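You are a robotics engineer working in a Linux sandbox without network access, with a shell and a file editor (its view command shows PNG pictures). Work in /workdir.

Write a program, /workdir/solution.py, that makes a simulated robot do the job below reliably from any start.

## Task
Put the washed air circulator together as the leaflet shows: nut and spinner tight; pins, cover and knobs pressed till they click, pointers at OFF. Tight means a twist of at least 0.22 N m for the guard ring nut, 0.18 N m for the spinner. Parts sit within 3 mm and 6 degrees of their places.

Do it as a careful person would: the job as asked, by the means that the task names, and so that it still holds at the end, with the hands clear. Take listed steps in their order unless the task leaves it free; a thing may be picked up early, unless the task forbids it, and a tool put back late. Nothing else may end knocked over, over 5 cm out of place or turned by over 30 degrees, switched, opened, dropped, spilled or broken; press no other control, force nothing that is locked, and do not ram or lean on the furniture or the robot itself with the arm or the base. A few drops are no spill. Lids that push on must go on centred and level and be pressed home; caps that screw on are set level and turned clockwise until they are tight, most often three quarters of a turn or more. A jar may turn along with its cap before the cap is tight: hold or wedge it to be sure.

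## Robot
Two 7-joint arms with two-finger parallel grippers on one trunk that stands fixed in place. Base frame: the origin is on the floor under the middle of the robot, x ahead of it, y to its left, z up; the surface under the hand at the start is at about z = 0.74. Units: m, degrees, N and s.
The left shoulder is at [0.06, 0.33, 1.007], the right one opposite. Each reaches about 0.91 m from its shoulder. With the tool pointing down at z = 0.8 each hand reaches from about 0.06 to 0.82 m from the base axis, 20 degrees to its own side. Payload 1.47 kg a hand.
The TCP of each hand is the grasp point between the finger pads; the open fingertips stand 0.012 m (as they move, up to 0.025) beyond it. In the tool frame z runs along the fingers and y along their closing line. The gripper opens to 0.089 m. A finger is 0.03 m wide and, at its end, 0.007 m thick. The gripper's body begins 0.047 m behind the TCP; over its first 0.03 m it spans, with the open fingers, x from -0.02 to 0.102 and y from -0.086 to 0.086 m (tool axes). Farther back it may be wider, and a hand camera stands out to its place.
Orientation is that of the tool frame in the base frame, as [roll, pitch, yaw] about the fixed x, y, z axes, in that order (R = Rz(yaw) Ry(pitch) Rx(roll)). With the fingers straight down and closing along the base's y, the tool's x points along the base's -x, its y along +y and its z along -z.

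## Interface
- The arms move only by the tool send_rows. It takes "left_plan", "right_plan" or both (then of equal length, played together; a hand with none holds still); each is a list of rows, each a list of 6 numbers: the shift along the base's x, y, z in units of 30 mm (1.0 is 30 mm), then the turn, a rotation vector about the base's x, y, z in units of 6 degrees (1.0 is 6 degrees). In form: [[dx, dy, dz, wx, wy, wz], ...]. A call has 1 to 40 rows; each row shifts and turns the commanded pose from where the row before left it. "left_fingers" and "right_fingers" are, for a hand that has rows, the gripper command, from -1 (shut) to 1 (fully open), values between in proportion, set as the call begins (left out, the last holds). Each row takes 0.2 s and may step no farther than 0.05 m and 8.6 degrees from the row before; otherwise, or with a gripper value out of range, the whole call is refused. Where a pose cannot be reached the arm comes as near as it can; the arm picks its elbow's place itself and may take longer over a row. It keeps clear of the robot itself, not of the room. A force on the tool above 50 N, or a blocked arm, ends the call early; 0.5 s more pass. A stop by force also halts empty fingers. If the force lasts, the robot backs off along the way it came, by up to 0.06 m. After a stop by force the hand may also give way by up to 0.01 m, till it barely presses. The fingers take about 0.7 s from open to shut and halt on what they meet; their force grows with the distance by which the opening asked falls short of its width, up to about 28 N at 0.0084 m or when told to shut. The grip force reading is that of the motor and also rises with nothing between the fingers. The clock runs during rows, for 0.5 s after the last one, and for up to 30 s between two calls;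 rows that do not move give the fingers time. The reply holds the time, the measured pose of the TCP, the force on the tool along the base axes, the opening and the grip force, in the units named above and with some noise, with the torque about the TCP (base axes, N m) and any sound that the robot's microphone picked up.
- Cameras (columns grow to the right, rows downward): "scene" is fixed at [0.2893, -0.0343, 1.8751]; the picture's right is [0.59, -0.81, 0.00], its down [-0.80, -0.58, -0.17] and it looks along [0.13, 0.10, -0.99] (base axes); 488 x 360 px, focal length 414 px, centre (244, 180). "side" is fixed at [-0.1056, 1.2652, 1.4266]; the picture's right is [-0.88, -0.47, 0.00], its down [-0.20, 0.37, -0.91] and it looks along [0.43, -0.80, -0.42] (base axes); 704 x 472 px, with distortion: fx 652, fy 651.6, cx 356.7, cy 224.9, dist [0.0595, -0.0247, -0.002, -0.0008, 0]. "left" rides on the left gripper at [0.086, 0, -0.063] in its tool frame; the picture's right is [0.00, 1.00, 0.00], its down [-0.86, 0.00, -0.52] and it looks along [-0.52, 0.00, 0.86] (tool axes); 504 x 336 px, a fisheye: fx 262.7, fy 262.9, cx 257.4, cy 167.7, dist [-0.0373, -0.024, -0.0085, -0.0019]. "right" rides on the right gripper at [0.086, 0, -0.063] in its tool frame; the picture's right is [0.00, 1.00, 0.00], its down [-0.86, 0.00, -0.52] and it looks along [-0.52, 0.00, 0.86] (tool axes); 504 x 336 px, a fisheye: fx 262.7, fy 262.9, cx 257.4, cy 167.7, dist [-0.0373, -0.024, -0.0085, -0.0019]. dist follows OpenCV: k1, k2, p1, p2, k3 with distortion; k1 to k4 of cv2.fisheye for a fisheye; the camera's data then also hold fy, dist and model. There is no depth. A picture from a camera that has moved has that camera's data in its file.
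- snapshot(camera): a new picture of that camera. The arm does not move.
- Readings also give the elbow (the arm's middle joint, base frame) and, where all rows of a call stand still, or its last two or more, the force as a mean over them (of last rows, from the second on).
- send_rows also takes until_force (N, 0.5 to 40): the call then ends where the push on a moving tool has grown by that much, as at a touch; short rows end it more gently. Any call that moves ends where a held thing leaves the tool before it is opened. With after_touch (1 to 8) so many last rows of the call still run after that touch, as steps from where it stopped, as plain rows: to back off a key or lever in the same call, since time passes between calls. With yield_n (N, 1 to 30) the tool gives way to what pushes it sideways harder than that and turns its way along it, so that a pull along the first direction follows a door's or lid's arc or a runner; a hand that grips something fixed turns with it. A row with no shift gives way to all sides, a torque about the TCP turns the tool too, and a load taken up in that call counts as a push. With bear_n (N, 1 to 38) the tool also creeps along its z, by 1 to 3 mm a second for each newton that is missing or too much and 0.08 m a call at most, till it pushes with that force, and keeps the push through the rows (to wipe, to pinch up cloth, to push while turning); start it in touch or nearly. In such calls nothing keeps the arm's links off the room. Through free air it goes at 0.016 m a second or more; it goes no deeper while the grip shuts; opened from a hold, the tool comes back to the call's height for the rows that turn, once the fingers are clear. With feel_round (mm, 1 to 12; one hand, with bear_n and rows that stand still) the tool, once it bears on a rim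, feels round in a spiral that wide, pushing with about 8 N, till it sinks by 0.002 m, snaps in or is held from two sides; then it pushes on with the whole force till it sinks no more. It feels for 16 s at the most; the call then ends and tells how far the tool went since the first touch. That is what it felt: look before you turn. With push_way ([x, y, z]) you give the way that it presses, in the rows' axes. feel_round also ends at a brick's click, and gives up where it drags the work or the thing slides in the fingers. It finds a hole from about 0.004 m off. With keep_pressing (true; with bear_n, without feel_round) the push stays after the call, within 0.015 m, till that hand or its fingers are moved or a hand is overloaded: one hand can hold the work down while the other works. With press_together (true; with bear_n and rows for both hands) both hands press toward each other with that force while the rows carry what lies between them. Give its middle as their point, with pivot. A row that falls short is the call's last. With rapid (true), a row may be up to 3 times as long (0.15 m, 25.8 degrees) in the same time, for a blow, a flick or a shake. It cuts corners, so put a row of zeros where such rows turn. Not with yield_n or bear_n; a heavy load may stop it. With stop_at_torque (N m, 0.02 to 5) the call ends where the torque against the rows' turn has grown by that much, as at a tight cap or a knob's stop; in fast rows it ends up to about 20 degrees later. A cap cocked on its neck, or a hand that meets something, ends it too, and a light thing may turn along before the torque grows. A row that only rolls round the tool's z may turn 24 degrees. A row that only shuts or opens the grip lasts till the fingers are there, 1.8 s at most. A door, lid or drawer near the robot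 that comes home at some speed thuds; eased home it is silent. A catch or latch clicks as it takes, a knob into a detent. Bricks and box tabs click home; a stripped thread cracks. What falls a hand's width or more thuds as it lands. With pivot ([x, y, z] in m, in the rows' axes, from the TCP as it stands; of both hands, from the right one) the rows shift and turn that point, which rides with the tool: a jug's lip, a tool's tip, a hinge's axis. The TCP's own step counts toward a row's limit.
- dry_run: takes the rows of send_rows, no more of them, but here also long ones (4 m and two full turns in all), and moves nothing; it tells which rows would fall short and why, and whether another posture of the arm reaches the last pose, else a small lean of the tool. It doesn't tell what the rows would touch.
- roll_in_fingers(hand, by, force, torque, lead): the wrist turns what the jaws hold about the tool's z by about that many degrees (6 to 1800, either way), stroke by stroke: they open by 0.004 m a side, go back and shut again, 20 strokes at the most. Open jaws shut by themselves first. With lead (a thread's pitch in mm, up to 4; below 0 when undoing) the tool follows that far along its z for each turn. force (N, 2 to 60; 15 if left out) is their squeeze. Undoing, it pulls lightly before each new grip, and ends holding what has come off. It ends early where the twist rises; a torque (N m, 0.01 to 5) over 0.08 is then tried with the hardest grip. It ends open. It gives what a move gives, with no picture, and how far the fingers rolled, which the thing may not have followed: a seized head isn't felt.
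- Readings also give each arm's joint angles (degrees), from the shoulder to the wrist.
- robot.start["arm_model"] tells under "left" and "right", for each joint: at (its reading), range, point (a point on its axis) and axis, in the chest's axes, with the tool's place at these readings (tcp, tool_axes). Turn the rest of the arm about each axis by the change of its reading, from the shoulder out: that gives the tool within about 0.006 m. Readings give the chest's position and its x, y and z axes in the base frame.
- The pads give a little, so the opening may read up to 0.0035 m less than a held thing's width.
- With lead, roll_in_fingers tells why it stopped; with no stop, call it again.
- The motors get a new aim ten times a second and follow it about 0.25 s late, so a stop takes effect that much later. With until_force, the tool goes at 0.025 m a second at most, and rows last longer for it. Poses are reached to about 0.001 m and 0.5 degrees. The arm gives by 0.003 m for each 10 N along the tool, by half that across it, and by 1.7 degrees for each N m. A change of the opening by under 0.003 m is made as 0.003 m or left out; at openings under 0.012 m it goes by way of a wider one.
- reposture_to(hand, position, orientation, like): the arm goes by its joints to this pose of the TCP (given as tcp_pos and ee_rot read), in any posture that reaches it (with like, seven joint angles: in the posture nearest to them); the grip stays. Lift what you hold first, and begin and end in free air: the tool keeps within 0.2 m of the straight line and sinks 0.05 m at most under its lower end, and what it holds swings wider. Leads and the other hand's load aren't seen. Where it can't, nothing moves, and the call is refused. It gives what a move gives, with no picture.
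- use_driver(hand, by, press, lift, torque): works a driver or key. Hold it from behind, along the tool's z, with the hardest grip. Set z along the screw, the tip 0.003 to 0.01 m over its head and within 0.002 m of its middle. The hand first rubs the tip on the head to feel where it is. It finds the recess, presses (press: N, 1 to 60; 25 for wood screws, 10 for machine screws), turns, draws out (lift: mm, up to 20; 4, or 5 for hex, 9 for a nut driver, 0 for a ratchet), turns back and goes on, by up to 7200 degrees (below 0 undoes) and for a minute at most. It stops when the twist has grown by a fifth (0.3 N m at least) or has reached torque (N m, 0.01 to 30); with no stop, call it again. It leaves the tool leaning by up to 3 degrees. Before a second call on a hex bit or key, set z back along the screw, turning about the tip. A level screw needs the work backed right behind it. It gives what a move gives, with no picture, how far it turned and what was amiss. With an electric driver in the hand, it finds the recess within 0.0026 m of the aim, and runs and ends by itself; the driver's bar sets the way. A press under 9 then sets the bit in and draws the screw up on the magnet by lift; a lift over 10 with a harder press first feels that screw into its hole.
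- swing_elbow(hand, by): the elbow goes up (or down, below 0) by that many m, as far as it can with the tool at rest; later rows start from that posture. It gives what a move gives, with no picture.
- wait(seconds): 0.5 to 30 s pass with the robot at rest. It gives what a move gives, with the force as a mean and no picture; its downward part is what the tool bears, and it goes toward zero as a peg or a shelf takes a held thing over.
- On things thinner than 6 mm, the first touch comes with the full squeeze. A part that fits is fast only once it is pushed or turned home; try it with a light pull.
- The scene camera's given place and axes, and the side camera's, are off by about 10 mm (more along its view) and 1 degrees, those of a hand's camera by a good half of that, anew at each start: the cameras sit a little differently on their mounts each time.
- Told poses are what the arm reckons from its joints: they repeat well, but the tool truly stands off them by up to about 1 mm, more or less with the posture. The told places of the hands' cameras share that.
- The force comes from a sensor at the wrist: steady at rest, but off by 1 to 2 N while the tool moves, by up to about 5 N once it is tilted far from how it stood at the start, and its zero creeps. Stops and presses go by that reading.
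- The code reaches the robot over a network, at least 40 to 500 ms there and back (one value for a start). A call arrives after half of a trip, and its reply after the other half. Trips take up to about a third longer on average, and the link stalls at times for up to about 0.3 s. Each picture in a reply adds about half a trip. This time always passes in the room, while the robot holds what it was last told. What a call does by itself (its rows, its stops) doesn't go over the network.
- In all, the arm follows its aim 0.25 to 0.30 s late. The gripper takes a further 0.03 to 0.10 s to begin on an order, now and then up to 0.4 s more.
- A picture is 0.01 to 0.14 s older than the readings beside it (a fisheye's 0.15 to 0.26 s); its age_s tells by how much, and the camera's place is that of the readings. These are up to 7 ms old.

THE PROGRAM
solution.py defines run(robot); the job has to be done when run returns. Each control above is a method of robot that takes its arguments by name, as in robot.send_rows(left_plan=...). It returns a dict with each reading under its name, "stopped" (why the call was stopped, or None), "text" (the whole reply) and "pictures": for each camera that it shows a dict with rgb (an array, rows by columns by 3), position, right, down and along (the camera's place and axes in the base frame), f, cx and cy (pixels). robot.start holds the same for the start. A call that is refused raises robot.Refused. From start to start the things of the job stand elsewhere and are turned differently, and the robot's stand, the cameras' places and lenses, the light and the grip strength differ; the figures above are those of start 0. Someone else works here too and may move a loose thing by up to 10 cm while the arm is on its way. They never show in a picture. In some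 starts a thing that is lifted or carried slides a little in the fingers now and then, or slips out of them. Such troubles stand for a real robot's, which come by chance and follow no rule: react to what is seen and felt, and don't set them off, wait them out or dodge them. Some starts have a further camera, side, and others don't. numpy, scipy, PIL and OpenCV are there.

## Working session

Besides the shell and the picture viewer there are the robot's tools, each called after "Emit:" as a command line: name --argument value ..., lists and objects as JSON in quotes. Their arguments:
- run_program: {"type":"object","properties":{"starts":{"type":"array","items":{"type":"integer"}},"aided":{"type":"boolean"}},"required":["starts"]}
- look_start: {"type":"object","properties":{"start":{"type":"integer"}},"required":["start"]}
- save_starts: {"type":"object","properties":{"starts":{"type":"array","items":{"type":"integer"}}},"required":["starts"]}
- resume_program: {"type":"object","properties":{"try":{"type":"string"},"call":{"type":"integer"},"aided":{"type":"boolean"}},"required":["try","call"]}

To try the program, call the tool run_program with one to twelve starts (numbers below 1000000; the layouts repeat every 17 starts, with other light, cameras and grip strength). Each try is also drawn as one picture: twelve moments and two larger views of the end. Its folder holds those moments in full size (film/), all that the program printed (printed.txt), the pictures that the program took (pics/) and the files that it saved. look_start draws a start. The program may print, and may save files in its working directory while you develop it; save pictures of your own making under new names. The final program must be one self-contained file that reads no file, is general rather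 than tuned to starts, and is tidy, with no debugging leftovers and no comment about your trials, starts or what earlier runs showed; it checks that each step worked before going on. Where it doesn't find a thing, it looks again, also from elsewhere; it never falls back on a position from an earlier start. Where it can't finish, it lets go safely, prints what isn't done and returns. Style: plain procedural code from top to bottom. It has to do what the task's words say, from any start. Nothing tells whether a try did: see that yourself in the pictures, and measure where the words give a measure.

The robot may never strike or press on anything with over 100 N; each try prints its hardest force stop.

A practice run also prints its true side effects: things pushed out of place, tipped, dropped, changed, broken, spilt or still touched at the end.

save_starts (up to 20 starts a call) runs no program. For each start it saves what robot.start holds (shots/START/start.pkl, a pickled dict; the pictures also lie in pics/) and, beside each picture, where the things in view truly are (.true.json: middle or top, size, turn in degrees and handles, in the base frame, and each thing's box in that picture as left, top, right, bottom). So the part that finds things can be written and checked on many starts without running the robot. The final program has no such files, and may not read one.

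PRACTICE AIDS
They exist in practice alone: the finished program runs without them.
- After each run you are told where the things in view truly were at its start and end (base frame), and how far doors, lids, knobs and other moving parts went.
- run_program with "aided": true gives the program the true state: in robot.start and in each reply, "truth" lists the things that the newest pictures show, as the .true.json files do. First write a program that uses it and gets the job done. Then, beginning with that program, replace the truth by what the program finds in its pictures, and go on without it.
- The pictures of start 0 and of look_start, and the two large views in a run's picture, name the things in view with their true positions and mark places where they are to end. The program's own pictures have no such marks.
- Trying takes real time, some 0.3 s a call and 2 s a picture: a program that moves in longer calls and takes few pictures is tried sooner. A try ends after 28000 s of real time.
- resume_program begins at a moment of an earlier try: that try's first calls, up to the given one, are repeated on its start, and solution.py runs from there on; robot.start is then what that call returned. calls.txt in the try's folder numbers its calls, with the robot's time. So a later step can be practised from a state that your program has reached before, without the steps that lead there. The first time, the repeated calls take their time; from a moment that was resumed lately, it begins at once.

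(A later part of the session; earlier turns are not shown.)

```bash
cd /workdir; cat src/a_base.py src/b_arm.py src/c_room.py src/d_move.py
```

```text
"""Assembles the air circulator in the order of its leaflet.

Units are m, degrees and N. A part's frame has its origin under its axis and z up as
it is fitted. A tool pose is (x, y, z, side, lean): `side` is the compass direction of
the hand's camera, `lean` swings the fingers from straight down toward that side.
"""
import cv2
import numpy as np
from scipy.optimize import differential_evolution, least_squares
from scipy.spatial.transform import Rotation

HANDS = ('left', 'right')
SIDE = {'left': 1, 'right': -1}
TABLE = 0.740
FLOORS = {'body': 0.766, 'tray': 0.744}
WIDE = 0.0888
UP = np.array([0.0, 0.0, 1.0])

# Places on the body, on a guard and on the tray that has the pins' sockets.
AXIS, PEG = (0, 0), (-0.0315, 0)
STEMS = [(-0.105, 0.045), (-0.105, -0.045)]
LUGS = [(-0.098, 0), (0.049, -0.0849), (0.049, 0.0849)]
SOCKETS = [(-0.12, -0.02), (-0.12, -0.065), (-0.12, -0.11)]

link = {}       # the robot, its last readings, the hand at work, the bench's frame, and the step's setbacks and click
aim = {}        # hand -> commanded tool frame
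free = {}       # hand -> tool frame and joint angles after the last move that was not stopped
mount = {}      # hand -> shift and turn of its camera from where it is said to be
held = {}       # hand -> (name, frame of the part in the tool frame)
where = {}      # name -> frame of a thing as last seen
trips = {}      # name -> frames from and to which a part was last carried
fixed = set()   # the body and the parts that sit on it
turns = {}      # name -> degrees by which a threaded part has been turned on


class Setback(Exception):
    """A step did not work and has to be begun again."""


# ---------------------------------------------------------------- frames

def upright(x=0.0, y=0.0, z=0.0, yaw=0.0):
    c, s = np.cos(np.radians(yaw)), np.sin(np.radians(yaw))
    return np.array([[c, -s, 0, x], [s, c, 0, y], [0, 0, 1, z], [0, 0, 0, 1.0]])


def nudge(step):
    """The frame for a shift (m) and a rotation vector (rad)."""
    frame = np.eye(4)
    frame[:3, :3], frame[:3, 3] = Rotation.from_rotvec(step[3:]).as_matrix(), step[:3]
    return frame


def tool_frame(pose):
    pose = np.asarray(pose, float)
    side, lean = np.radians(pose[..., 3]), np.radians(pose[..., 4])
    c, s, cl, sl, zero = np.cos(side), np.sin(side), np.cos(lean), np.sin(lean), 0 * side
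    rows = [[c * cl, s, c * sl, pose[..., 0]], [s * cl, -c, s * sl, pose[..., 1]],
            [sl, zero, -cl, pose[..., 2]], [zero, zero, zero, zero + 1]]
    return np.moveaxis(np.array(rows), (0, 1), (-2, -1))


def tool_pose(frame):
    side = np.degrees(np.arctan2(frame[..., 0, 1], -frame[..., 1, 1]))
    lean = np.degrees(np.arctan2(frame[..., 2, 0], -frame[..., 2, 2]))
    return np.concatenate([frame[..., :3, 3], side[..., None], lean[..., None]], -1)


def apply(frame, points):
    return np.asarray(points, float) @ np.swapaxes(frame[..., :3, :3], -1, -2) + (
        frame[:3, 3] if frame.ndim == 2 else frame[..., None, :3, 3])


def inverse(frame):
    return np.linalg.inv(frame)


def raised(frame, height):
    return upright(z=height) @ frame


def wrap(angle):
    return (angle + 180) % 360 - 180


def heading(vector):
    return np.degrees(np.arctan2(vector[..., 1], vector[..., 0]))


def toward(angle):
    angle = np.radians(angle)
    return np.stack([np.cos(angle), np.sin(angle), 0 * angle], -1)


def length(vector):
    return np.linalg.norm(vector, axis=-1)


def dot(first, second):
    return (first * second).sum(-1)


def kind(name):
    return name.rstrip(' 0123456789')


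def forget(name):
    where.pop(name, None)
    turns.pop(name, None)
    fixed.discard(name)


# ---------------------------------------------------------------- the arms

UPPER_ARM, FOREARM, WRIST_OFFSET, HAND_LENGTH = 0.2977, 0.3511, 0.076, 0.247
UPPER_ARM_BEND, FOREARM_BEND = 10.15, 12.75
STRETCH = 0.636
PARKED = {'left': (0.38, 0.50, 1.0, 25, 5), 'right': (0.23, -0.33, 1.0, 0, 5)}
CAMERA = np.array([[0, -0.8559, -0.5172, 0.0862], [1, 0, 0, 0], [0, -0.5172, 0.8559, -0.063], [0, 0, 0, 1]])


def other(hand):
    return HANDS[hand == 'left']


def shoulder(hand):
    start = link['robot'].start
    return np.add(start['chest position'], start['arm_model'][hand]['point'][0])


def bearing(hand, point):
    return heading(np.asarray(point)[..., :3] - shoulder(hand))


def posture(hand, frames):
    """The wrist's distance from the shoulder and the joint angles that reach tool frames with the elbow up."""
    rolls = np.arange(-180, 180, 3.0)
    along = frames[..., None, :3, 2]
    out = apply(frames, toward(rolls)) - frames[..., None, :3, 3]
    wrist = frames[..., None, :3, 3] - HAND_LENGTH * along - WRIST_OFFSET * out - shoulder(hand)
    span, ahead, hinge = length(wrist), toward(heading(wrist)), np.cross(out, along)
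    rise, level = np.arcsin(wrist[..., 2] / span), np.cross(UP, ahead)
    lower, upper = (np.arccos(np.clip((span ** 2 + a ** 2 - b ** 2) / (2 * span * a), -1, 1))
                    for a, b in ((FOREARM, UPPER_ARM), (UPPER_ARM, FOREARM)))
    slope = rise - lower - np.radians(FOREARM_BEND)
    forearm = np.cos(slope)[..., None] * ahead + np.sin(slope)[..., None] * UP
    twist = np.degrees(np.arctan2(dot(np.cross(level, hinge), forearm), dot(level, hinge)))
    pitch = 90 - np.degrees(rise + upper) - UPPER_ARM_BEND
    sign = -SIDE[hand]
    joints = [sign * heading(wrist), pitch, 0 * span, 90 - np.degrees(slope) - pitch, sign * twist,
              np.degrees(np.arctan2(dot(out, -forearm), -dot(along, forearm))) % 360 - 180, -sign * (rolls + 0 * span)]
    best = np.argmin(abs(dot(hinge, forearm)) * 400 + abs(twist), -1)[..., None]
    span, *joints = (np.take_along_axis(values, best, -1)[..., 0] for values in [span] + joints)
    return span, np.stack(joints, -1)


def reckon(hand, joints):
    """The tool frames that rows of joint angles give."""
    start = link['robot'].start
    model, frames = start['arm_model'][hand], upright(*start['chest position'])
    for at, point, axis, angles in zip(model['at'], model['point'], model['axis'], joints.T):
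        turn = np.array([nudge(np.r_[point, np.radians(angle - at) * np.array(axis)]) for angle in angles])
        frames = frames @ turn @ inverse(upright(*point))
    return frames @ np.vstack([np.c_[np.transpose(model['tool_axes']), model['tcp']], [0, 0, 0, 1]])


def wall_gaps(hand, joints):
    """How much nearer the elbow, and the forearm with its bow, may come to the wall on the right."""
    swing, pitch, twist, _, roll = np.radians(np.moveaxis(joints[..., :5], -1, 0))
    points = UPPER_ARM * toward(UPPER_ARM_BEND) + np.multiply.outer([0, FOREARM / 2], toward(joints[..., 3] - FOREARM_BEND))
    out = points[..., 0] * np.sin(pitch) + points[..., 1] * np.cos(twist) * np.cos(pitch)
    aside = out * np.sin(swing) + points[..., 1] * np.sin(twist) * np.cos(swing)
    limits = np.array([0.497 + 0 * roll, 0.515 + 0.04 * np.minimum(np.sin(roll), 0)])
    return shoulder(hand)[1] - SIDE[hand] * aside - link['bench'][1, 3] + limits


def lock(hand, frames, joints):
    """How wildly the wrist rolls at a small move, as it does when it is nearly straight and the tool points out of the arm's plane."""
    skew = dot(frames[..., :3, 2], toward(90 - SIDE[hand] * joints[..., 0]))
    return np.degrees(abs(skew)) / (7 + (joints[..., 5] + 6) ** 2 / 50)


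def strain(hand, frames):
    """How awkward tool frames are for the arm; from 1 on they are out of bounds."""
    span, joints = posture(hand, frames)
    return np.max([(span - 0.56) / (STRETCH - 0.56), (0.30 - span) / 0.10, *(1 - wall_gaps(hand, joints) / 0.016),
                   abs(joints[..., 4]) / 60, (abs(joints[..., 6]) - 70) / 72, lock(hand, frames, joints),
                   (0.26 - length(frames[..., :2, 3] - PARKED[other(hand)][:2])) / 0.02, 0 * span], 0)


def within_reach(hand, poses):
    """The poses, shifted toward the shoulder if they are too far, and away from it if the elbow would meet the wall."""
    poses = np.array(poses, float)
    for _ in range(5):
        span, joints = posture(hand, tool_frame(poses))
        shift = np.clip(-4 * wall_gaps(hand, joints)[0], 0, 0.04) * (joints[..., 0] > 0) - np.maximum(span - STRETCH, 0)
        poses[..., :3] += shift[..., None] * toward(bearing(hand, poses))
    return poses


def fingertip(opening):
    """How far the fingertips stand beyond the TCP."""
    return np.sqrt(0.055 ** 2 - (opening / 2 - 0.009) ** 2) - 0.0297


def finger_points(opening, step):
    """Points on the outside of both fingers, in the tool frame."""
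    across = np.linspace(-0.015, 0.015, round(0.03 / step) + 1)
    points = [(x, y, 0) for x in across for y in (0, 0.0035)]
    for back in np.arange(0, min(10 * step, 0.046), step):
        points += [(x, 0.007 + 0.41 * back, -back) for x in across] + [(x, 0, -back) for x in (-0.015, 0.015)]
    points = np.add(points, [0, opening / 2, fingertip(opening)])
    return np.vstack([points, points * [1, -1, 1]])


def hand_points(opening, step):
    """Points on the fingers and, with some room to spare, on the gripper, its camera and the wrist."""
    across = np.linspace(-1, 1, 9) * (0.063 + 0.3 * opening)
    points = [(x, y, -0.043) for x in (-0.023, 0.023) for y in across]
    points += [(x, y, z) for x in (-0.023, 0.023) for y in across[[0, 2, 6, 8]] for z in (-0.06, -0.078)]
    points += [(x, y, z) for x, z in ((0.045, -0.07), (0.07, -0.06), (0.106, -0.045), (0.117, -0.085)) for y in (-0.022, 0, 0.022)]
    points += [0.053 * toward(a) - back * UP for a in range(0, 360, 45) for back in (0.095, 0.14, 0.19, 0.24, 0.29)]
    return np.vstack([finger_points(opening, step), points])


# ---------------------------------------------------------------- what is in the way

def block(radius, top, bottom=0.0, middle=AXIS, hollow=-1.0, sizes=(0, 0)):
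    """An upright cylinder or tube; with sizes, its round corners are drawn apart into a box."""
    return radius, top, bottom, middle, hollow, sizes


BULK = {
    'knob': [block(0.0135, 0.017)], 'nut': [block(0.025, 0.014)], 'spinner': [block(0.015, 0.018)],
    'cover': [block(0.021, 0.018)], 'socket': [block(0.011, 0.016)],
    'pin': [block(0.007, 0.027, 0.013), block(0.003, 0.013)],
    'impeller': [block(0.019, 0.026), block(0.04, 0.013), block(0.076, 0.024, hollow=0.04)],
    'rear guard': [block(0.06, 0.004), block(0.076, 0.014, hollow=0.06), block(0.09, 0.041, hollow=0.078),
                   block(0.005, 0.041, 0.03, (0.105, 0), sizes=(0.012, 0.025))] + [block(0.01, 0.041, 0.03, lug) for lug in LUGS],
    'front guard': [block(0.09, 0.012), block(0.083, 0.024), block(0.074, 0.033), block(0.06, 0.040), block(0.021, 0.054)]
    + [block(0.01, 0.009, middle=lug) for lug in LUGS],
    'body': [block(0.03, 0.026, middle=(-0.025, 0), sizes=(0.085, 0.055)), block(0.04, 0.1), block(0.016, 0.118), block(0.005, 0.161),
             block(0.005, 0.09, sizes=(0.015, 0.055))],
    'tray': [block(0.015, 0.012, hollow=0.011, sizes=(0.14, 0.15)), block(0.015, 0, -0.01, sizes=(0.14, 0.15))],
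}


def clearance(points, skip=(), from_above=False):
    """Distance of points from the table, the things on it, the leaflet and the wall.

    From above, the room under the assembly's overhang does not count as free.
    """
    local = apply(inverse(link['bench']), points)
    gaps = [0.82 * (0.135 - local[..., 0]) + 0.57 * local[..., 2], local[..., 1] + 0.60, local[..., 2] + 0.004]
    for name in set(where) - set(skip):
        local = apply(inverse(where[name]), points)
        for radius, top, bottom, middle, hollow, sizes in BULK[kind(name)]:
            out = length(np.maximum(abs(local[..., :2] - middle) - sizes, 0))
            under = bottom - local[..., 2] - (from_above and name in fixed)
            gaps.append(np.max([out - radius, hollow - out, local[..., 2] - top, under], 0))
        gaps = [np.min(gaps, 0)]
    return np.min(gaps, 0)


def outline(name):
    """Points round a part, in its own frame."""
    return np.vstack([np.r_[middle, height] + radius * toward(np.arange(0, 360, 30.0))
                      for radius, top, bottom, middle, _, _ in BULK[kind(name)] for height in (bottom, top)])


def room(hand, frames, opening=None):
    """The least clearance of the hand and its load in each of the tool frames."""
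    points, skip = hand_points(opening or float(reading(hand, 'opening')), 0.015), ()
    if hand in held:
        name, grip = held[hand]
        points, skip = np.vstack([points, apply(grip, outline(name))]), (name,)
    return clearance(apply(frames, points), skip, True).min(-1)


def floor(point):
    """The height of the body's base, the tray or the table under a point."""
    for name, frame in where.items():
        radius, _, _, middle, _, sizes = BULK[kind(name)][0]
        if kind(name) in FLOORS and length(np.maximum(abs(apply(inverse(frame), point)[:2] - middle) - sizes, 0)) < radius:
            return FLOORS[kind(name)]
    return TABLE


# ---------------------------------------------------------------- moving

def note(reply):
    link['reply'] = reply
    link['clicked'] = link.get('clicked') or 'snap' in str(reply.get('heard'))
    if not reply.get('stopped'):
        free.update({hand: (tool(hand), reading(hand, 'joint angles')) for hand in HANDS})
    return reply


def reading(hand, what):
    return np.array(link['reply'][f'{hand}_{what}'], float)


def tool(hand):
    """The measured tool frame."""
    turn = Rotation.from_euler('xyz', reading(hand, 'ee_rot'), degrees=True).as_rotvec()
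    return nudge(np.r_[reading(hand, 'tcp_pos'), turn])


def follow(hand, frames, **options):
    """Sends the hand through the frames, a row each unless they are far apart. Returns why it was stopped, if it was."""
    rows = []
    for last, frame in zip([aim[hand], *frames], frames):
        turn = Rotation.from_matrix(frame[:3, :3] @ last[:3, :3].T).as_rotvec(degrees=True)
        count = int(length((frame - last)[:3, 3]) / 0.045) + 1
        rows += [(np.r_[(frame - last)[:3, 3] / 0.03, turn / 6] / count).tolist()] * count
    for first in range(0, len(rows), 40):
        reply = note(link['robot'].send_rows(**{hand + '_plan': rows[first:first + 40]}, **options))
        if reply['stopped'] or any('out of reach' in key for key in reply):
            aim[hand] = tool(hand)
            return reply['stopped'] or 'out of reach'
    aim[hand] = frames[-1]
    return None


def glide(hand, goal, step=0.02, turn=6, rest=0, **options):
    """Moves the tool to a frame in a straight line."""
    start = aim[hand]
    shift = (goal - start)[:3, 3]
    rotation = Rotation.from_matrix(goal[:3, :3] @ start[:3, :3].T).as_rotvec()
    count = int(max(length(shift) / step, np.degrees(length(rotation)) / turn)) + 1
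    frames = []
    for share in np.arange(1, count + 1) / count:
        frames.append(nudge(np.r_[start[:3, 3] + share * shift, share * rotation]))
        frames[-1][:3, :3] = frames[-1][:3, :3] @ start[:3, :3]
    return follow(hand, frames + [goal] * rest, **options)


def fingers(hand, opening):
    follow(hand, [aim[hand]], **{hand + '_fingers': float(np.clip(2 * opening / WIDE - 1, -1, 1))})
    return float(reading(hand, 'opening'))


def route(hand, start, goal, height):
    """Three legs of poses from start to goal: up, round the shoulder at no less than the height, and down."""
    ends = np.array([start, goal])
    bearings = bearing(hand, ends)
    ends[:, 3] = wrap(ends[:, 3] - bearings)
    ends[:, 0], ends[:, 1] = length((ends[:, :3] - shoulder(hand))[:, :2]), bearings
    corners = ends[[0, 0, 1, 1]]
    corners[1:3, 2] = np.maximum(corners[1:3, 2], height)
    legs = []
    for a, b in zip(corners, corners[1:]):
        out, swing, rise, turn, lean = b - a
        count = max(length([out, np.radians(swing) * max(a[0], b[0]), rise]) / 0.025, np.hypot(turn + swing, lean) / 6.5)
        leg = np.linspace(a, b, int(count) + 2)[1:]
        leg[:, 3] += leg[:, 1]
        leg[:, :2] = (shoulder(hand) + leg[:, :1] * toward(leg[:, 1]))[:, :2]
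        legs.append(within_reach(hand, leg))
    return legs


def reposture(hand, frame, joints, halvings=0):
    """Takes the tool to a frame by the arm's joints. A way that tips the load too far to be allowed is gone in stages."""
    angles = Rotation.from_matrix(frame[:3, :3]).as_euler('xyz', degrees=True)
    try:
        note(link['robot'].reposture_to(hand=hand, position=frame[:3, 3].tolist(), orientation=angles.tolist(), like=joints.tolist()))
    except link['robot'].Refused:
        if not halvings:
            raise
        middle = (reading(hand, 'joint angles') + joints) / 2
        return reposture(hand, reckon(hand, middle[None])[0], middle, halvings - 1) or reposture(hand, frame, joints, halvings - 1)
    aim[hand] = tool(hand)
    return link['reply']['stopped']


def short_cut(hand, frame, least):
    """Whether the joints can run straight to a tool frame, with that much room round the hand and the arm off the wall."""
    now, then = reading(hand, 'joint angles'), posture(hand, frame)[1]
    joints = np.linspace(now, then, int(abs(then - now).max() / 5) + 3)
    gaps, frames = wall_gaps(hand, joints).min(0), reckon(hand, joints)
    return (gaps.min() > min(gaps[0], gaps[-1], 0) - 0.002 and frames[:, 2, 3].min() > frames[[0, -1], 2, 3].min() - 0.04
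            and room(hand, frames).min() > least)


def swing_over(hand, frames, least):
    """Takes the tool along frames by the joints, as the elbow wanders off in rows. Returns why it was stopped, if it was."""
    stop = None
    while len(frames) and not stop:
        count, start = next((count for count in range(len(frames), 1, -1) if short_cut(hand, frames[count - 1], least)), 1), aim[hand]
        try:
            stop = reposture(hand, frames[count - 1], posture(hand, frames[count - 1])[1], 2 * (count > 1 and hand in held))
        except link['robot'].Refused:
            stop = follow(hand, frames[:count]) if aim[hand] is start else glide(hand, frames[count - 1])
        frames = frames[count:]
    return stop


def climb(hand, frames, least):
    """Takes the tool straight up or down along frames: in rows, but by the joints where the wrist would flip over."""
    if lock(hand, frames, posture(hand, frames)[1]).max() > 0.6:
        return swing_over(hand, frames, least) or follow(hand, frames[[-1, -1]])
    return follow(hand, [*frames, frames[-1]])


def travel(hand, goal):
    """Takes the hand and its load to a tool frame, about as low as clears everything on the way."""
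    start, end = tool_pose(aim[hand]), tool_pose(goal)
    stretch = length((end - start)[:3]) / 0.05 + abs(wrap(end[3] - start[3])) / 30 + abs(end[4] - start[4]) / 10
    least = max(min(0.025, *(room(hand, np.array([aim[hand], goal])) - 0.002)), 0.02 * min(stretch, 1))
    for height in np.arange(min(start[2], end[2]), 1.12, 0.01):
        up, across, down = (tool_frame(leg) for leg in route(hand, start, end, height))
        if room(hand, across).min() >= least + 0.008 * (stretch > 1):
            break
    if stretch > 1 or abs(reading(hand, 'joint angles')[2]) > 20:
        stop = height > start[2] and climb(hand, up, least - 0.004) and link['reply']['stopped']
        stop = stop or swing_over(hand, across, least - 0.004) or climb(hand, down, least - 0.004)
    else:
        stop = follow(hand, [*up, up[-1], *across, across[-1], *down, down[-1]])
    if stop:
        raise Setback(f'the {hand} arm was stopped on its way: {stop}')


def park(hand):
    """Takes the hand up and out to its own side."""
    spot = tool_frame(PARKED[hand])
    if length((aim[hand] - spot)[:3, 3]) > 0.01:
        link['hand'] = hand
        travel(hand, spot)


def leave_wall():
    """Swings the right arm straight ahead, which takes its elbow off the wall from the first moment."""
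    joints = reading('right', 'joint angles') * [0, 1, 0, 1, 0, 1, 0]
    reposture('right', reckon('right', joints[None])[0], joints)


def call_on(hand):
    """Makes room for a hand."""
    park(other(hand))
    link['hand'] = hand
```

```bash
cd /workdir; cat src/e_see.py src/f_fit.py src/g_find.py src/h_survey.py
```

```text
# ---------------------------------------------------------------- cameras

def view_of(hand, picture):
    turn = Rotation.from_matrix(np.stack([picture['right'], picture['down'], picture['along']], 1))
    rgb = picture['rgb'].astype(np.float32)
    lit = rgb[rgb.min(-1) > 40]
    rgb /= np.median(lit / lit.mean(-1, keepdims=True), 0)
    told = nudge(np.r_[picture['position'], turn.as_rotvec()])
    return dict(picture, rgb=rgb, hand=hand, told=told, tool=told @ inverse(CAMERA), opening=float(reading(hand, 'opening')))


def snap(hand):
    return view_of(hand, link['robot'].snapshot(camera=hand)['pictures'][hand])


def look(hand, point, distance, turn=0, lean=25):
    """A picture of a point from about that distance, turn from the arm's bearing and lean; after a setback, from another side."""
    options, turn = [], turn + (0, 20, -20)[link['setbacks'] % 3]
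    for share in (1, 0.6, 0.2):
        for extra in (0, 0.03, 0.06, 0.1):
            for more in (0, -8, 8, -16, 16, -26, 26, -36, 36, -50):
                frame = tool_frame([0, 0, 0, bearing(hand, point) + share * turn, np.clip(lean + more, -25, 66)])
                options.append(upright(*(point - apply(frame @ CAMERA, (distance + extra) * UP))) @ frame)
    options = np.array(options)
    travel(hand, options[np.argmin(np.maximum(strain(hand, options), 0.85) + 10 * (room(hand, options, WIDE) < 0.02))])
    if reading(hand, 'opening') < WIDE - 0.005:
        fingers(hand, WIDE)
    return snap(hand)


def eye(view):
    return view['told'] @ nudge(mount[view['hand']])


def project(view, points):
    """Fisheye pixels of points that are given in the camera's frame."""
    radius = length(points[..., :2]) + 1e-12
    angle = np.minimum(np.arctan2(radius, points[..., 2]), 1.25)
    bent = angle * np.polyval(np.r_[view['dist'][::-1], 1], angle ** 2)
    return points[..., :2] * (bent / radius)[..., None] * [view['f'], view['fy']] + [view['cx'], view['cy']]


def in_sight(view, points):
    """Which points lie in the picture and not behind the gripper."""
    pixels = project(view, apply(inverse(eye(view)), points))
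    seen = (pixels > 5).all(-1) & (pixels < np.array(view['rgb'].shape[1::-1]) - 6).all(-1)
    seen &= length(pixels - [view['cx'], view['cy']]) < 0.92 * view['f']
    origin = (inverse(view['tool']) @ eye(view))[:3, 3]
    rays = apply(inverse(view['tool']), points) - origin + 1e-9
    tip, half = fingertip(view['opening']), view['opening'] / 2
    boxes = [((-0.016, half - 0.0008, -0.1), (0.016, half + 0.008, tip + 0.001)),
             ((-0.016, half, -0.1), (0.016, half + 0.016, tip - 0.006)),
             ((-0.018, half - 0.006, -0.1), (0.018, half + 0.03, tip - 0.034)),
             ((-0.03, 0, -0.1), (0.03, 0.08, -0.04))]
    for box in boxes:
        for mirror in ([1, 1, 1], [1, -1, 1]):
            ends = (np.multiply(box, mirror) - origin) / rays[..., None, :]
            seen &= ends.min(-2).max(-1) > np.minimum(ends.max(-2).min(-1), 1)
    return seen


def sample(view, pixels):
    pixels = pixels.astype(np.float32)
    return cv2.remap(view['rgb'], pixels[..., 0], pixels[..., 1], cv2.INTER_CUBIC)


def colours(view, points):
    return sample(view, project(view, apply(inverse(eye(view)), points)))


# ---------------------------------------------------------------- shapes and how they are fitted to pictures

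# Weights on red, green and blue that tell a part from what lies round it.
LIGHT, DARK, BLUE, ORANGE, RED = (0.33, 0.33, 0.33), (-0.33, -0.33, -0.33), (-1, 0, 1), (1, 0, -1), (1, -0.5, -0.5)
BLACK = (0.4, 0, -1.1)

# Cylinders (tint, middle, radius, bottom, top) show their outline and hide what is behind them.
POSTS = {
    'body': [(DARK, AXIS, 0.0155, 0.100, 0.118), (None, AXIS, 0.040, 0.05, 0.100), (None, AXIS, 0.005, 0.1, 0.161),
             (RED, PEG, 0.0017, 0.100, 0.107), (None, (0, 0.047), 0.015, 0.026, 0.09), (None, (0, -0.047), 0.015, 0.026, 0.09)],
    'knob': [(BLUE, AXIS, 0.0133, 0.001, 0.016)],
    'nut': [(BLACK, AXIS, 0.0252, 0.0005, 0.014)],
    'spinner': [(ORANGE, AXIS, 0.0147, 0.001, 0.017)],
    'cover': [(BLUE, AXIS, 0.0207, 0.008, 0.0157), (BLUE, AXIS, 0.014, 0, 0.008)],
    'pin': [(ORANGE, AXIS, 0.0068, 0.013, 0.0262), (ORANGE, AXIS, 0.0025, 0.0008, 0.013)],
}
# Circles (tint inside, middle, radius, height, half): half is 1 for the near, -1 for the far one, 0 for both.
RIM = [(BLUE, AXIS, 0.0892, 0.0405, -1)] + [ring for lug in LUGS for ring in ((DARK, lug, 0.003, 0.040, 0), (BLUE, lug, 0.0095, 0.040, -1))]
RINGS = {
    'body': [(LIGHT, AXIS, 0.040, 0.100, -1)],
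    'nut': [(DARK, AXIS, 0.0164, 0.014, -1), (LIGHT, AXIS, 0.025, 0.014, 1)],
    'socket': [(LIGHT, AXIS, 0.011, 0.016, 0), (DARK, AXIS, 0.0033, 0.016, 0)],
    'impeller': [(DARK, AXIS, 0.0037, 0.026, 0), (LIGHT, AXIS, 0.019, 0.026, 0)],
    'rear guard': [(BLUE, AXIS, 0.040, 0.003, 0), (ORANGE, AXIS, 0.0166, 0.0027, 0), (RED, PEG, 0.0053, 0.003, 0),
                   *RIM],
    'rim': RIM,
    'front guard': [(LIGHT, AXIS, 0.021, 0.054, 0), (DARK, AXIS, 0.0142, 0.0535, 0), (LIGHT, AXIS, 0.0893, 0.005, 1)]
    + [(DARK, lug, 0.003, 0.009, 0) for lug in LUGS] + [(LIGHT, lug, 0.0095, 0.009, -1) for lug in LUGS],
}
# Rounded boxes (tint, middle, half sizes, corner radius, height, half).
PLATES = {'body': [(LIGHT, (-0.025, 0), (0.114, 0.084), 0.029, 0.025, -1)],
          'tray': [(LIGHT, AXIS, (0.155, 0.165), 0.015, 0.011, -1)],
          'pointer': [(LIGHT, (-0.0076, 0), (0.0055, 0.0013), 0.0013, 0.0174, 0)]}


def crosses(points, origin, post, reach):
    """Whether rays from the origin through the points meet a cylinder within `reach` times their length."""
    _, middle, radius, bottom, top = post
    rays, start = points - origin + 1e-9, origin[:2] - middle
    ends = (np.array([bottom + 2e-4, top - 2e-4]) - origin[2]) / rays[:, 2:]
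    first, last = ends.min(1), np.minimum(ends.max(1), reach)
    nearest = np.clip(-(rays[:, :2] @ start) / (rays[:, :2] ** 2).sum(1), first, last)
    return (first < last) & (length(start + nearest[:, None] * rays[:, :2]) < radius - 2e-4)


def edges(shape, origin):
    """The edge points of a shape that show from the origin, with their tangents, outward normals and tints."""
    found = []

    def rim(tint, middle, radius, height, half, sizes=(0, 0)):
        normals = toward(np.linspace(0, 360, int(16 + radius * 700), endpoint=False) + 3)
        points = np.r_[middle, height] + radius * normals + np.sign(normals) * np.r_[sizes, 0]
        for axis in np.flatnonzero(sizes[::-1]):
            for normal in (np.eye(3)[axis], -np.eye(3)[axis]):
                run = np.linspace(-1, 1, 14)[:, None] * np.eye(3)[1 - axis] * sizes[1 - axis]
                points = np.r_[points, np.r_[middle, height] + normal * (sizes[axis] + radius) + run]
                normals = np.r_[normals, normal + 0 * run]
        keep = half * ((origin - points) * normals).sum(1) >= 0
        found.append((points[keep], np.cross(UP, normals[keep]), normals[keep], tint))

    for ring in RINGS.get(shape, []):
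        rim(*ring)
    for tint, middle, sizes, radius, height, half in PLATES.get(shape, []):
        rim(tint, middle, radius, height, half, np.subtract(sizes, radius))
    posts = POSTS.get(shape, [])
    for tint, middle, radius, bottom, top in (post for post in posts if post[0]):
        rim(tint, middle, radius, top, np.sign(top - origin[2]))
        rim(tint, middle, radius, bottom, np.sign(origin[2] - bottom))
        spread = np.degrees(np.arccos(min(radius / length(origin[:2] - middle), 1)))
        normals = toward(heading(origin[:2] - middle) + np.repeat([-spread, spread], 5))
        heights = np.tile(np.linspace(bottom, top, 7)[1:-1], 2)
        found.append((np.r_[middle, 0] + radius * normals + heights[:, None] * UP, UP + 0 * normals, normals, tint))
    points, tangents, normals = (np.vstack([edge[i] for edge in found]) for i in range(3))
    tints = np.vstack([np.tile(edge[3], (len(edge[0]), 1)) for edge in found])
    keep = np.ones(len(points), bool)
    for post in posts:
        keep &= ~crosses(points, origin, post, 1 if shape in RINGS else 9)
    return points[keep], tangents[keep], normals[keep], tints[keep]


def match(view, name, frame, window):
    """Looks across each edge point for the picture's edge: points, their edges' pixels and normals, and how many were sought."""
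    to_camera = inverse(eye(view)) @ frame
    points, tangents, normals, tints = edges(kind(name), inverse(to_camera)[:3, 3])
    pixels, ahead, outside = (project(view, apply(to_camera, points + 1e-4 * way)) for way in (0, tangents, normals))
    along = (ahead - pixels) / (length(ahead - pixels)[:, None] + 1e-12)
    across = along[:, ::-1] * [1, -1]
    across *= np.sign(((outside - pixels) * across).sum(1))[:, None]
    steps = np.arange(-window - 1, window + 1.1, 0.5)
    lines = pixels[:, None] + steps[:, None] * across[:, None]
    profile = sum((sample(view, lines + k * along[:, None]) * tints[:, None]).sum(-1) for k in (-1, 0, 1)) / 3
    fall = profile[:, :-2] - profile[:, 2:]
    peak = np.argmax(fall[:, 1:-1] * np.exp(-0.5 * (steps[2:-2] / window) ** 2), 1)
    before, top, after = (fall[np.arange(len(peak)), peak + k] for k in range(3))
    offset = steps[peak + 2] + 0.5 * np.clip(0.5 * (before - after) / np.minimum(before - 2 * top + after, -1e-6), -1, 1)
    seen = in_sight(view, apply(frame, points))
    good = seen & (top > 3)
    return points[good], (pixels + offset[:, None] * across)[good], across[good], seen.sum()


LOOSE, FLAT, SLIDE = (0.02, 0.02, 0.01, 0.02, 0.02, 0.2), (0.02, 0.02, 0, 0, 0, 0.2), (0.02, 0.02, 0, 0, 0, 0)
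ASKEW = (0.01, 0.01, 0.01, 0.3, 0.3, 0)


def fit(name, frame, views, play=SLIDE, windows=(8, 5, 3, 2), about=None, calibrate=False):
    """Moves a thing's frame onto its edges in the views, within its play along and about the axes of `about`.

    With calibrate, the camera's mount is fitted too. Returns the frame and the share of its edges that agree.
    """
    hand, about = views[0]['hand'], frame if about is None else about
    local = inverse(about) @ frame
    play = np.r_[play, np.array([0.01] * 3 + [0.02] * 3) * calibrate]
    values = np.r_[np.zeros(6), mount[hand]]
    loose = play > 0

    def misfit(chosen):
        values[loose] = chosen
        gaps = []
        for view, (points, pixels, across, _) in zip(views, matches):
            to_camera = inverse(view['told'] @ nudge(values[6:])) @ about @ nudge(values[:6]) @ local
            gaps.append(dot(project(view, apply(to_camera, points)) - pixels, across))
        return np.concatenate(gaps + [chosen / play[loose]])

    for window in windows:
        matches = [match(view, name, about @ nudge(values[:6]) @ local, window) for view in views]
        result = least_squares(misfit, values[loose], loss='cauchy', f_scale=max(0.35, window / 6), x_scale=play[loose], max_nfev=10)
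        gaps = misfit(result.x)[:-loose.sum()]
        mount[hand] = values[6:].copy()
    return about @ nudge(values[:6]) @ local, (abs(gaps) < 0.8).sum() / max(sum(found[3] for found in matches), 12)


# ---------------------------------------------------------------- finding things in a picture

CYAN = (-1, 1, 0)
# Pairs of circles (tint, middle, height, inner radius, outer radius) between which a thing stands out.
MARKS = {
    'body': [(DARK, AXIS, 0.109, 0.008, 0.030)] * 2 + [(LIGHT, (x, y), 0.025, 0.018, 0.042) for x in (-0.11, 0.06) for y in (-0.055, 0.055)],
    'tray': [(LIGHT, (x, y), 0.008, 0.014, 0.036) for x in (-0.13, 0.13) for y in (-0.14, 0.14)],
    'knob': [(BLUE, AXIS, 0.009, 0.010, 0.020)],
    'cover': [(BLUE, AXIS, 0.012, 0.018, 0.027)],
    'spinner': [(ORANGE, AXIS, 0.009, 0.012, 0.021)],
    'pin': [(ORANGE, AXIS, 0.007, 0.005, 0.013)],
    'nut': [(DARK, AXIS, 0.008, 0.020, 0.031), (DARK, AXIS, 0.008, 0.020, 0.004)],
    'impeller': [(CYAN, AXIS, 0.026, 0.013, 0.086), (CYAN, AXIS, 0.015, 0.06, 0.086), (LIGHT, AXIS, 0.026, 0.01, 0.001)],
    'rear guard': [(BLUE, AXIS, 0.003, 0.022, 0.011), (BLUE, AXIS, 0.038, 0.086, 0.1)],
    'front guard': [(LIGHT, AXIS, 0.054, 0.018, 0.008), (LIGHT, AXIS, 0.007, 0.086, 0.097)],
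}
# What tells a thing's turn: (tint, radius, height, where it lies in the thing's frame).
POINTERS = {'knob': (LIGHT, 0.008, 0.0174, [180]), 'rear guard': (RED, 0.0315, 0.003, [180]),
            'front guard': (LIGHT, 0.104, 0.009, [180, -60, 60]), 'pin': (ORANGE, 0.015, 0.007, [180])}


def shade(view, points, tint):
    return np.log(np.maximum(colours(view, points), 0) + 8) @ np.array(tint, np.float32)


def spots(view, shape, around, reach, step=0.003):
    """Frames near `around` at which a thing stands out in the view, the likeliest first, with their scores."""
    across = np.arange(-reach, reach + 1e-9, step)
    grid = np.stack(np.meshgrid(across, across, [0]), -1)[:, :, 0]
    ring = toward(np.arange(0, 360, 30.0))
    score = np.zeros(grid.shape[:2], np.float32)
    for tint, middle, height, inner, outer in MARKS[shape]:
        middles = apply(around, grid + np.r_[middle, height])
        within, without = (shade(view, (middles[:, :, None] + r * ring).reshape(len(grid), -1, 3), tint) for r in (inner, outer))
        if not sum(tint):
            without = np.maximum(without, 0)
        contrast = np.tanh((within - without) / 0.5).reshape(score.shape + (-1,)).mean(-1)
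        score += contrast * in_sight(view, middles) / len(MARKS[shape])
    smooth = cv2.GaussianBlur(score, (0, 0), 0.7)
    peaks = (smooth == cv2.dilate(smooth, np.ones((5, 5)))) & (score > 0.15)
    order = np.argsort(-score[peaks])
    return [(around @ upright(*at), value) for at, value in zip(grid[peaks][order], score[peaks][order])]


def turned(view, shape, frame):
    """The frame, turned about its axis to where the thing's pointer is seen."""
    if shape not in POINTERS:
        return frame
    tint, radius, height, angles = POINTERS[shape]
    turns = np.arange(-180, 180.0) / len(angles)
    points = apply(frame, radius * toward(turns[:, None] + angles) + height * UP)
    values, seen = shade(view, points, tint), in_sight(view, points)
    values = np.where(seen, values, np.median(values)).mean(1)
    weights = np.maximum(values - (values.max() + np.median(values)) / 2, 0) * (abs(wrap((turns - turns[values.argmax()]) * len(angles))) < 40)
    return frame @ upright(yaw=heading(weights @ toward(turns * len(angles))) / len(angles))


# ---------------------------------------------------------------- looking the table over

PARTS = ['rear guard', 'front guard', 'impeller', 'cover', 'spinner', 'knob 1', 'knob 2', 'nut', 'pin 1', 'pin 2', 'pin 3']
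HEAD = 0.020 * UP


def on_body(x=0.0, y=0.0, z=0.0):
    return where['body'] @ upright(x, y, z)


def on_bench(x=0.0, y=0.0, z=0.0):
    return link['bench'] @ upright(x, y, z)


def half(frame):
    """The hand on whose half of the table a frame lies."""
    return HANDS[int(apply(inverse(link['bench']), frame[:3, 3])[1] < 0)]


def best_spot(shape, views, around, reach, play):
    """Where on the table a large thing fits best in any of the views, and the share of its edges that agree."""
    fits = [fit(shape, frame, [view], play, (14, 9, 6, 4, 3, 2)) + (score,)
            for view in views for frame, score in spots(view, shape, around, reach, 0.005)[:8]]
    frame, share, _ = max(fits, key=lambda found: found[1] + found[2], default=(around, 0, 0))
    return upright(*frame[:2, 3], TABLE, heading(frame[:3, 0])), share


def find_body():
    """Finds the body from where the hands stand, or else from a few other places."""
    views = [view_of(hand, link['robot'].start['pictures'][hand]) for hand in HANDS]
    for place in ((0.5, 0.15), (0.6, 0.3), (0.42, 0.25), (0.62, 0.15), None):
        frame, share = best_spot('body', views, upright(0.6, 0.05, TABLE), 0.32, LOOSE)
        if share > 0.65:
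            where['body'] = link['bench'] = frame
            return
        if place:
            frame = tool_frame([*place, 1.08, 0, 20])
            reposture('left', frame, posture('left', frame)[1])
            views = [snap('left')]
    raise Setback('the body is not to be seen')


def calibrate(hand):
    """Looks at the body from all round, to learn where it stands and how the hand's camera is mounted."""
    call_on(hand)
    point = on_body(-0.03, 0, 0.06)[:3, 3]
    way = np.sign(reading(hand, 'joint angles')[6]) * SIDE[hand] or 1
    views = [look(hand, point, 0.23, way * turn, lean) for turn, lean in ((125, -5), (65, 25), (0, 45), (0, 10), (-65, 25), (-125, -5))]
    frame = best_spot('body', views[3:4], where['body'], 0.12, LOOSE)[0]
    frame, share = fit('body', frame, views, FLAT, (20, 14, 9, 6, 4, 3, 2, 2), calibrate=True)
    if share < 0.5:
        mount[hand] = np.zeros(6)
        raise Setback(f'the {hand} camera does not agree with the shape of the body')
    where['body'] = frame
    if length((frame - link['bench'])[:3, 3]) < 0.03:
        link['bench'] = frame


def lying(frame, tilt=0):
    """The frame of a pin whose head lies at the origin of an upright frame, with its stem along -x and raised by the tilt."""
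    return frame @ nudge([0.007, 0, 0, 0, np.radians(90 + tilt), 0]) @ upright(-0.007, 0, -0.027)


def stands(frame):
    return frame[2, 2] > 0.8


def hidden(view, shape, frame):
    """Whether a part at this frame would be inside or behind a known thing, the leaflet or the wall."""
    middle = apply(frame, BULK[shape][0][1] * 0.75 * UP)
    way = eye(view)[:3, 3] - middle
    line = middle + np.arange(0, 0.3, 0.006)[:, None] * way / length(way)
    skip = [name for name in where if kind(name) in ('tray', 'socket')]
    return clearance(np.vstack([line, np.r_[middle[:2], floor(middle) + 0.002]]), skip).min() < 0.001


def refit(name, frame, views, windows=(6, 4, 3, 2)):
    """Fits a thing that rests on a floor."""
    if 'guard' in name:
        return max((fit(name, frame @ upright(yaw=yaw), views, FLAT, windows) for yaw in (0, 4, -4, 8, -8, 12, -12)), key=lambda found: found[1])
    if stands(frame):
        return fit(name, frame, views, SLIDE, windows)
    return fit(name, frame, views, (0.01, 0.01, 0, 0, 0, 0.3), windows, upright(*apply(frame, HEAD)))


def read_pointer(frame, view):
    """A knob's frame from its white pointer, and the share of the pointer's edges that agree."""
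    return fit('pointer', turned(view, 'knob', frame), [view], (0.004, 0.004, 0, 0, 0, 0.3), (5, 3, 2, 2))


def at_height(view, frame, height):
    """The frame, moved along the line of sight to a height."""
    ray = frame[:3, 3] - eye(view)[:3, 3]
    return upright(*(ray * (height - frame[2, 3]) / ray[2])) @ frame


def grounded(view, frame):
    """The frame, moved along the line of sight onto the first floor that it meets."""
    for height in (*FLOORS.values(), TABLE):
        moved = at_height(view, frame, height)
        if floor(moved[:3, 3]) >= height:
            return moved


def sightings(shape, views, around):
    """Where loose things of a shape show in the views, the surest first."""
    found = []
    for view in views:
        spotted = [grounded(view, frame) for frame, score in spots(view, shape, around, 0.265)
                   if score > 0.45 and apply(inverse(link['bench']), frame[:3, 3])[0] > -0.22]
        for frame in [turned(view, shape, frame) for frame in spotted[:40] if not hidden(view, shape, frame)][:6]:
            found.append(refit(shape, lying(frame) if shape == 'pin' else frame, [view]) + (view,))
        if shape == 'pin':
            found += [refit(shape, raised(frame, 0.003), [view], (2, 2)) + (view,) for name, frame in where.items() if kind(name) == 'socket']
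    return sorted((sighting for sighting in found if sighting[1] > 0.45), key=lambda sighting: -sighting[1])


def survey(hand, variant=0):
    """Looks over the hand's half of the table and notes where the loose parts lie."""
    call_on(hand)
    side, turn = SIDE[hand], (0, 35, -35)[variant % 3]
    points = [on_bench(-0.07, side * y, 0.01)[:3, 3] for y in ((0.30,) if hand == 'left' and not variant + link['setbacks'] else (0.17, 0.36))]
    views = [look(hand, point, 0.30, turn, 25) for point in points]
    around, tray = on_bench(-0.02, side * 0.25), f'tray {HANDS.index(hand)}'
    frame, share = best_spot('tray', views, around, 0.12, FLAT)
    if share > 0.4:
        where[tray] = fit('tray', frame, views, FLAT, (3, 2))[0]
        for number, at in enumerate(SOCKETS if hand == 'right' else []):
            where[f'socket {number}'] = where[tray] @ upright(*at, 0.004)
    for name in set(PARTS) - fixed:
        if name in where and half(where[name]) == hand:
            del where[name]
    for shape in dict.fromkeys(map(kind, PARTS)):
        names = [name for name in PARTS if kind(name) == shape and name not in where]
        for frame, _, view in sightings(shape, views, raised(around, 0.004)) if names else []:
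            if names and not hidden(view, shape, frame):
                where[names.pop(0)] = frame


def take_stock(hand):
    """The first survey of a half of the table, from another side after each setback."""
    survey(hand, link['setbacks'])
    if hand == 'right' and 'tray 1' not in where:
        raise Setback('the tray with the sockets is not to be seen')


def two_views(hand, height):
    """Pictures of the assembly from two sides."""
    call_on(hand)
    point = on_body(-0.01, 0, height)[:3, 3]
    way = np.sign(reading(hand, 'joint angles')[6]) * -SIDE[hand] or 1
    return [look(hand, point, 0.22, way * turn, 45) for turn in (45, -45)]


def locate(hand):
    """Learns anew where the assembly stands, as this arm and its camera reckon it."""
    name = next(name for name in ('front guard', 'rear guard', 'body') if name in fixed)
    views, old = two_views(hand, 0.06 if name == 'body' else 0.13), where[name]
    places = [old] + [frame for frame, _ in spots(views[0], name, old, 0.11, 0.005)[:2]]
    frame, share, enough = old, 0, 0.55 - 0.07 * sum(kind(part) == 'pin' for part in fixed) - 0.04 * min(link['setbacks'], 2)
    for guess in [place @ upright(yaw=yaw) for place in places for yaw in (0, -6, 6, -12, 12, -18, -24)]:
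        if share < 0.55:
            found = fit(name.replace('rear guard', 'rim'), guess, views, (0.02, 0.02, 0.002, 0, 0, 0.2), (12, 8, 5, 3, 2))
            frame, share = found if found[1] > share else (frame, share)
    if share < enough:
        raise Setback(f'the {name} is not where it was')
    change = raised(frame, (old - frame)[2, 3]) @ inverse(old)
    for part in fixed:
        where[part] = change @ where[part]
```

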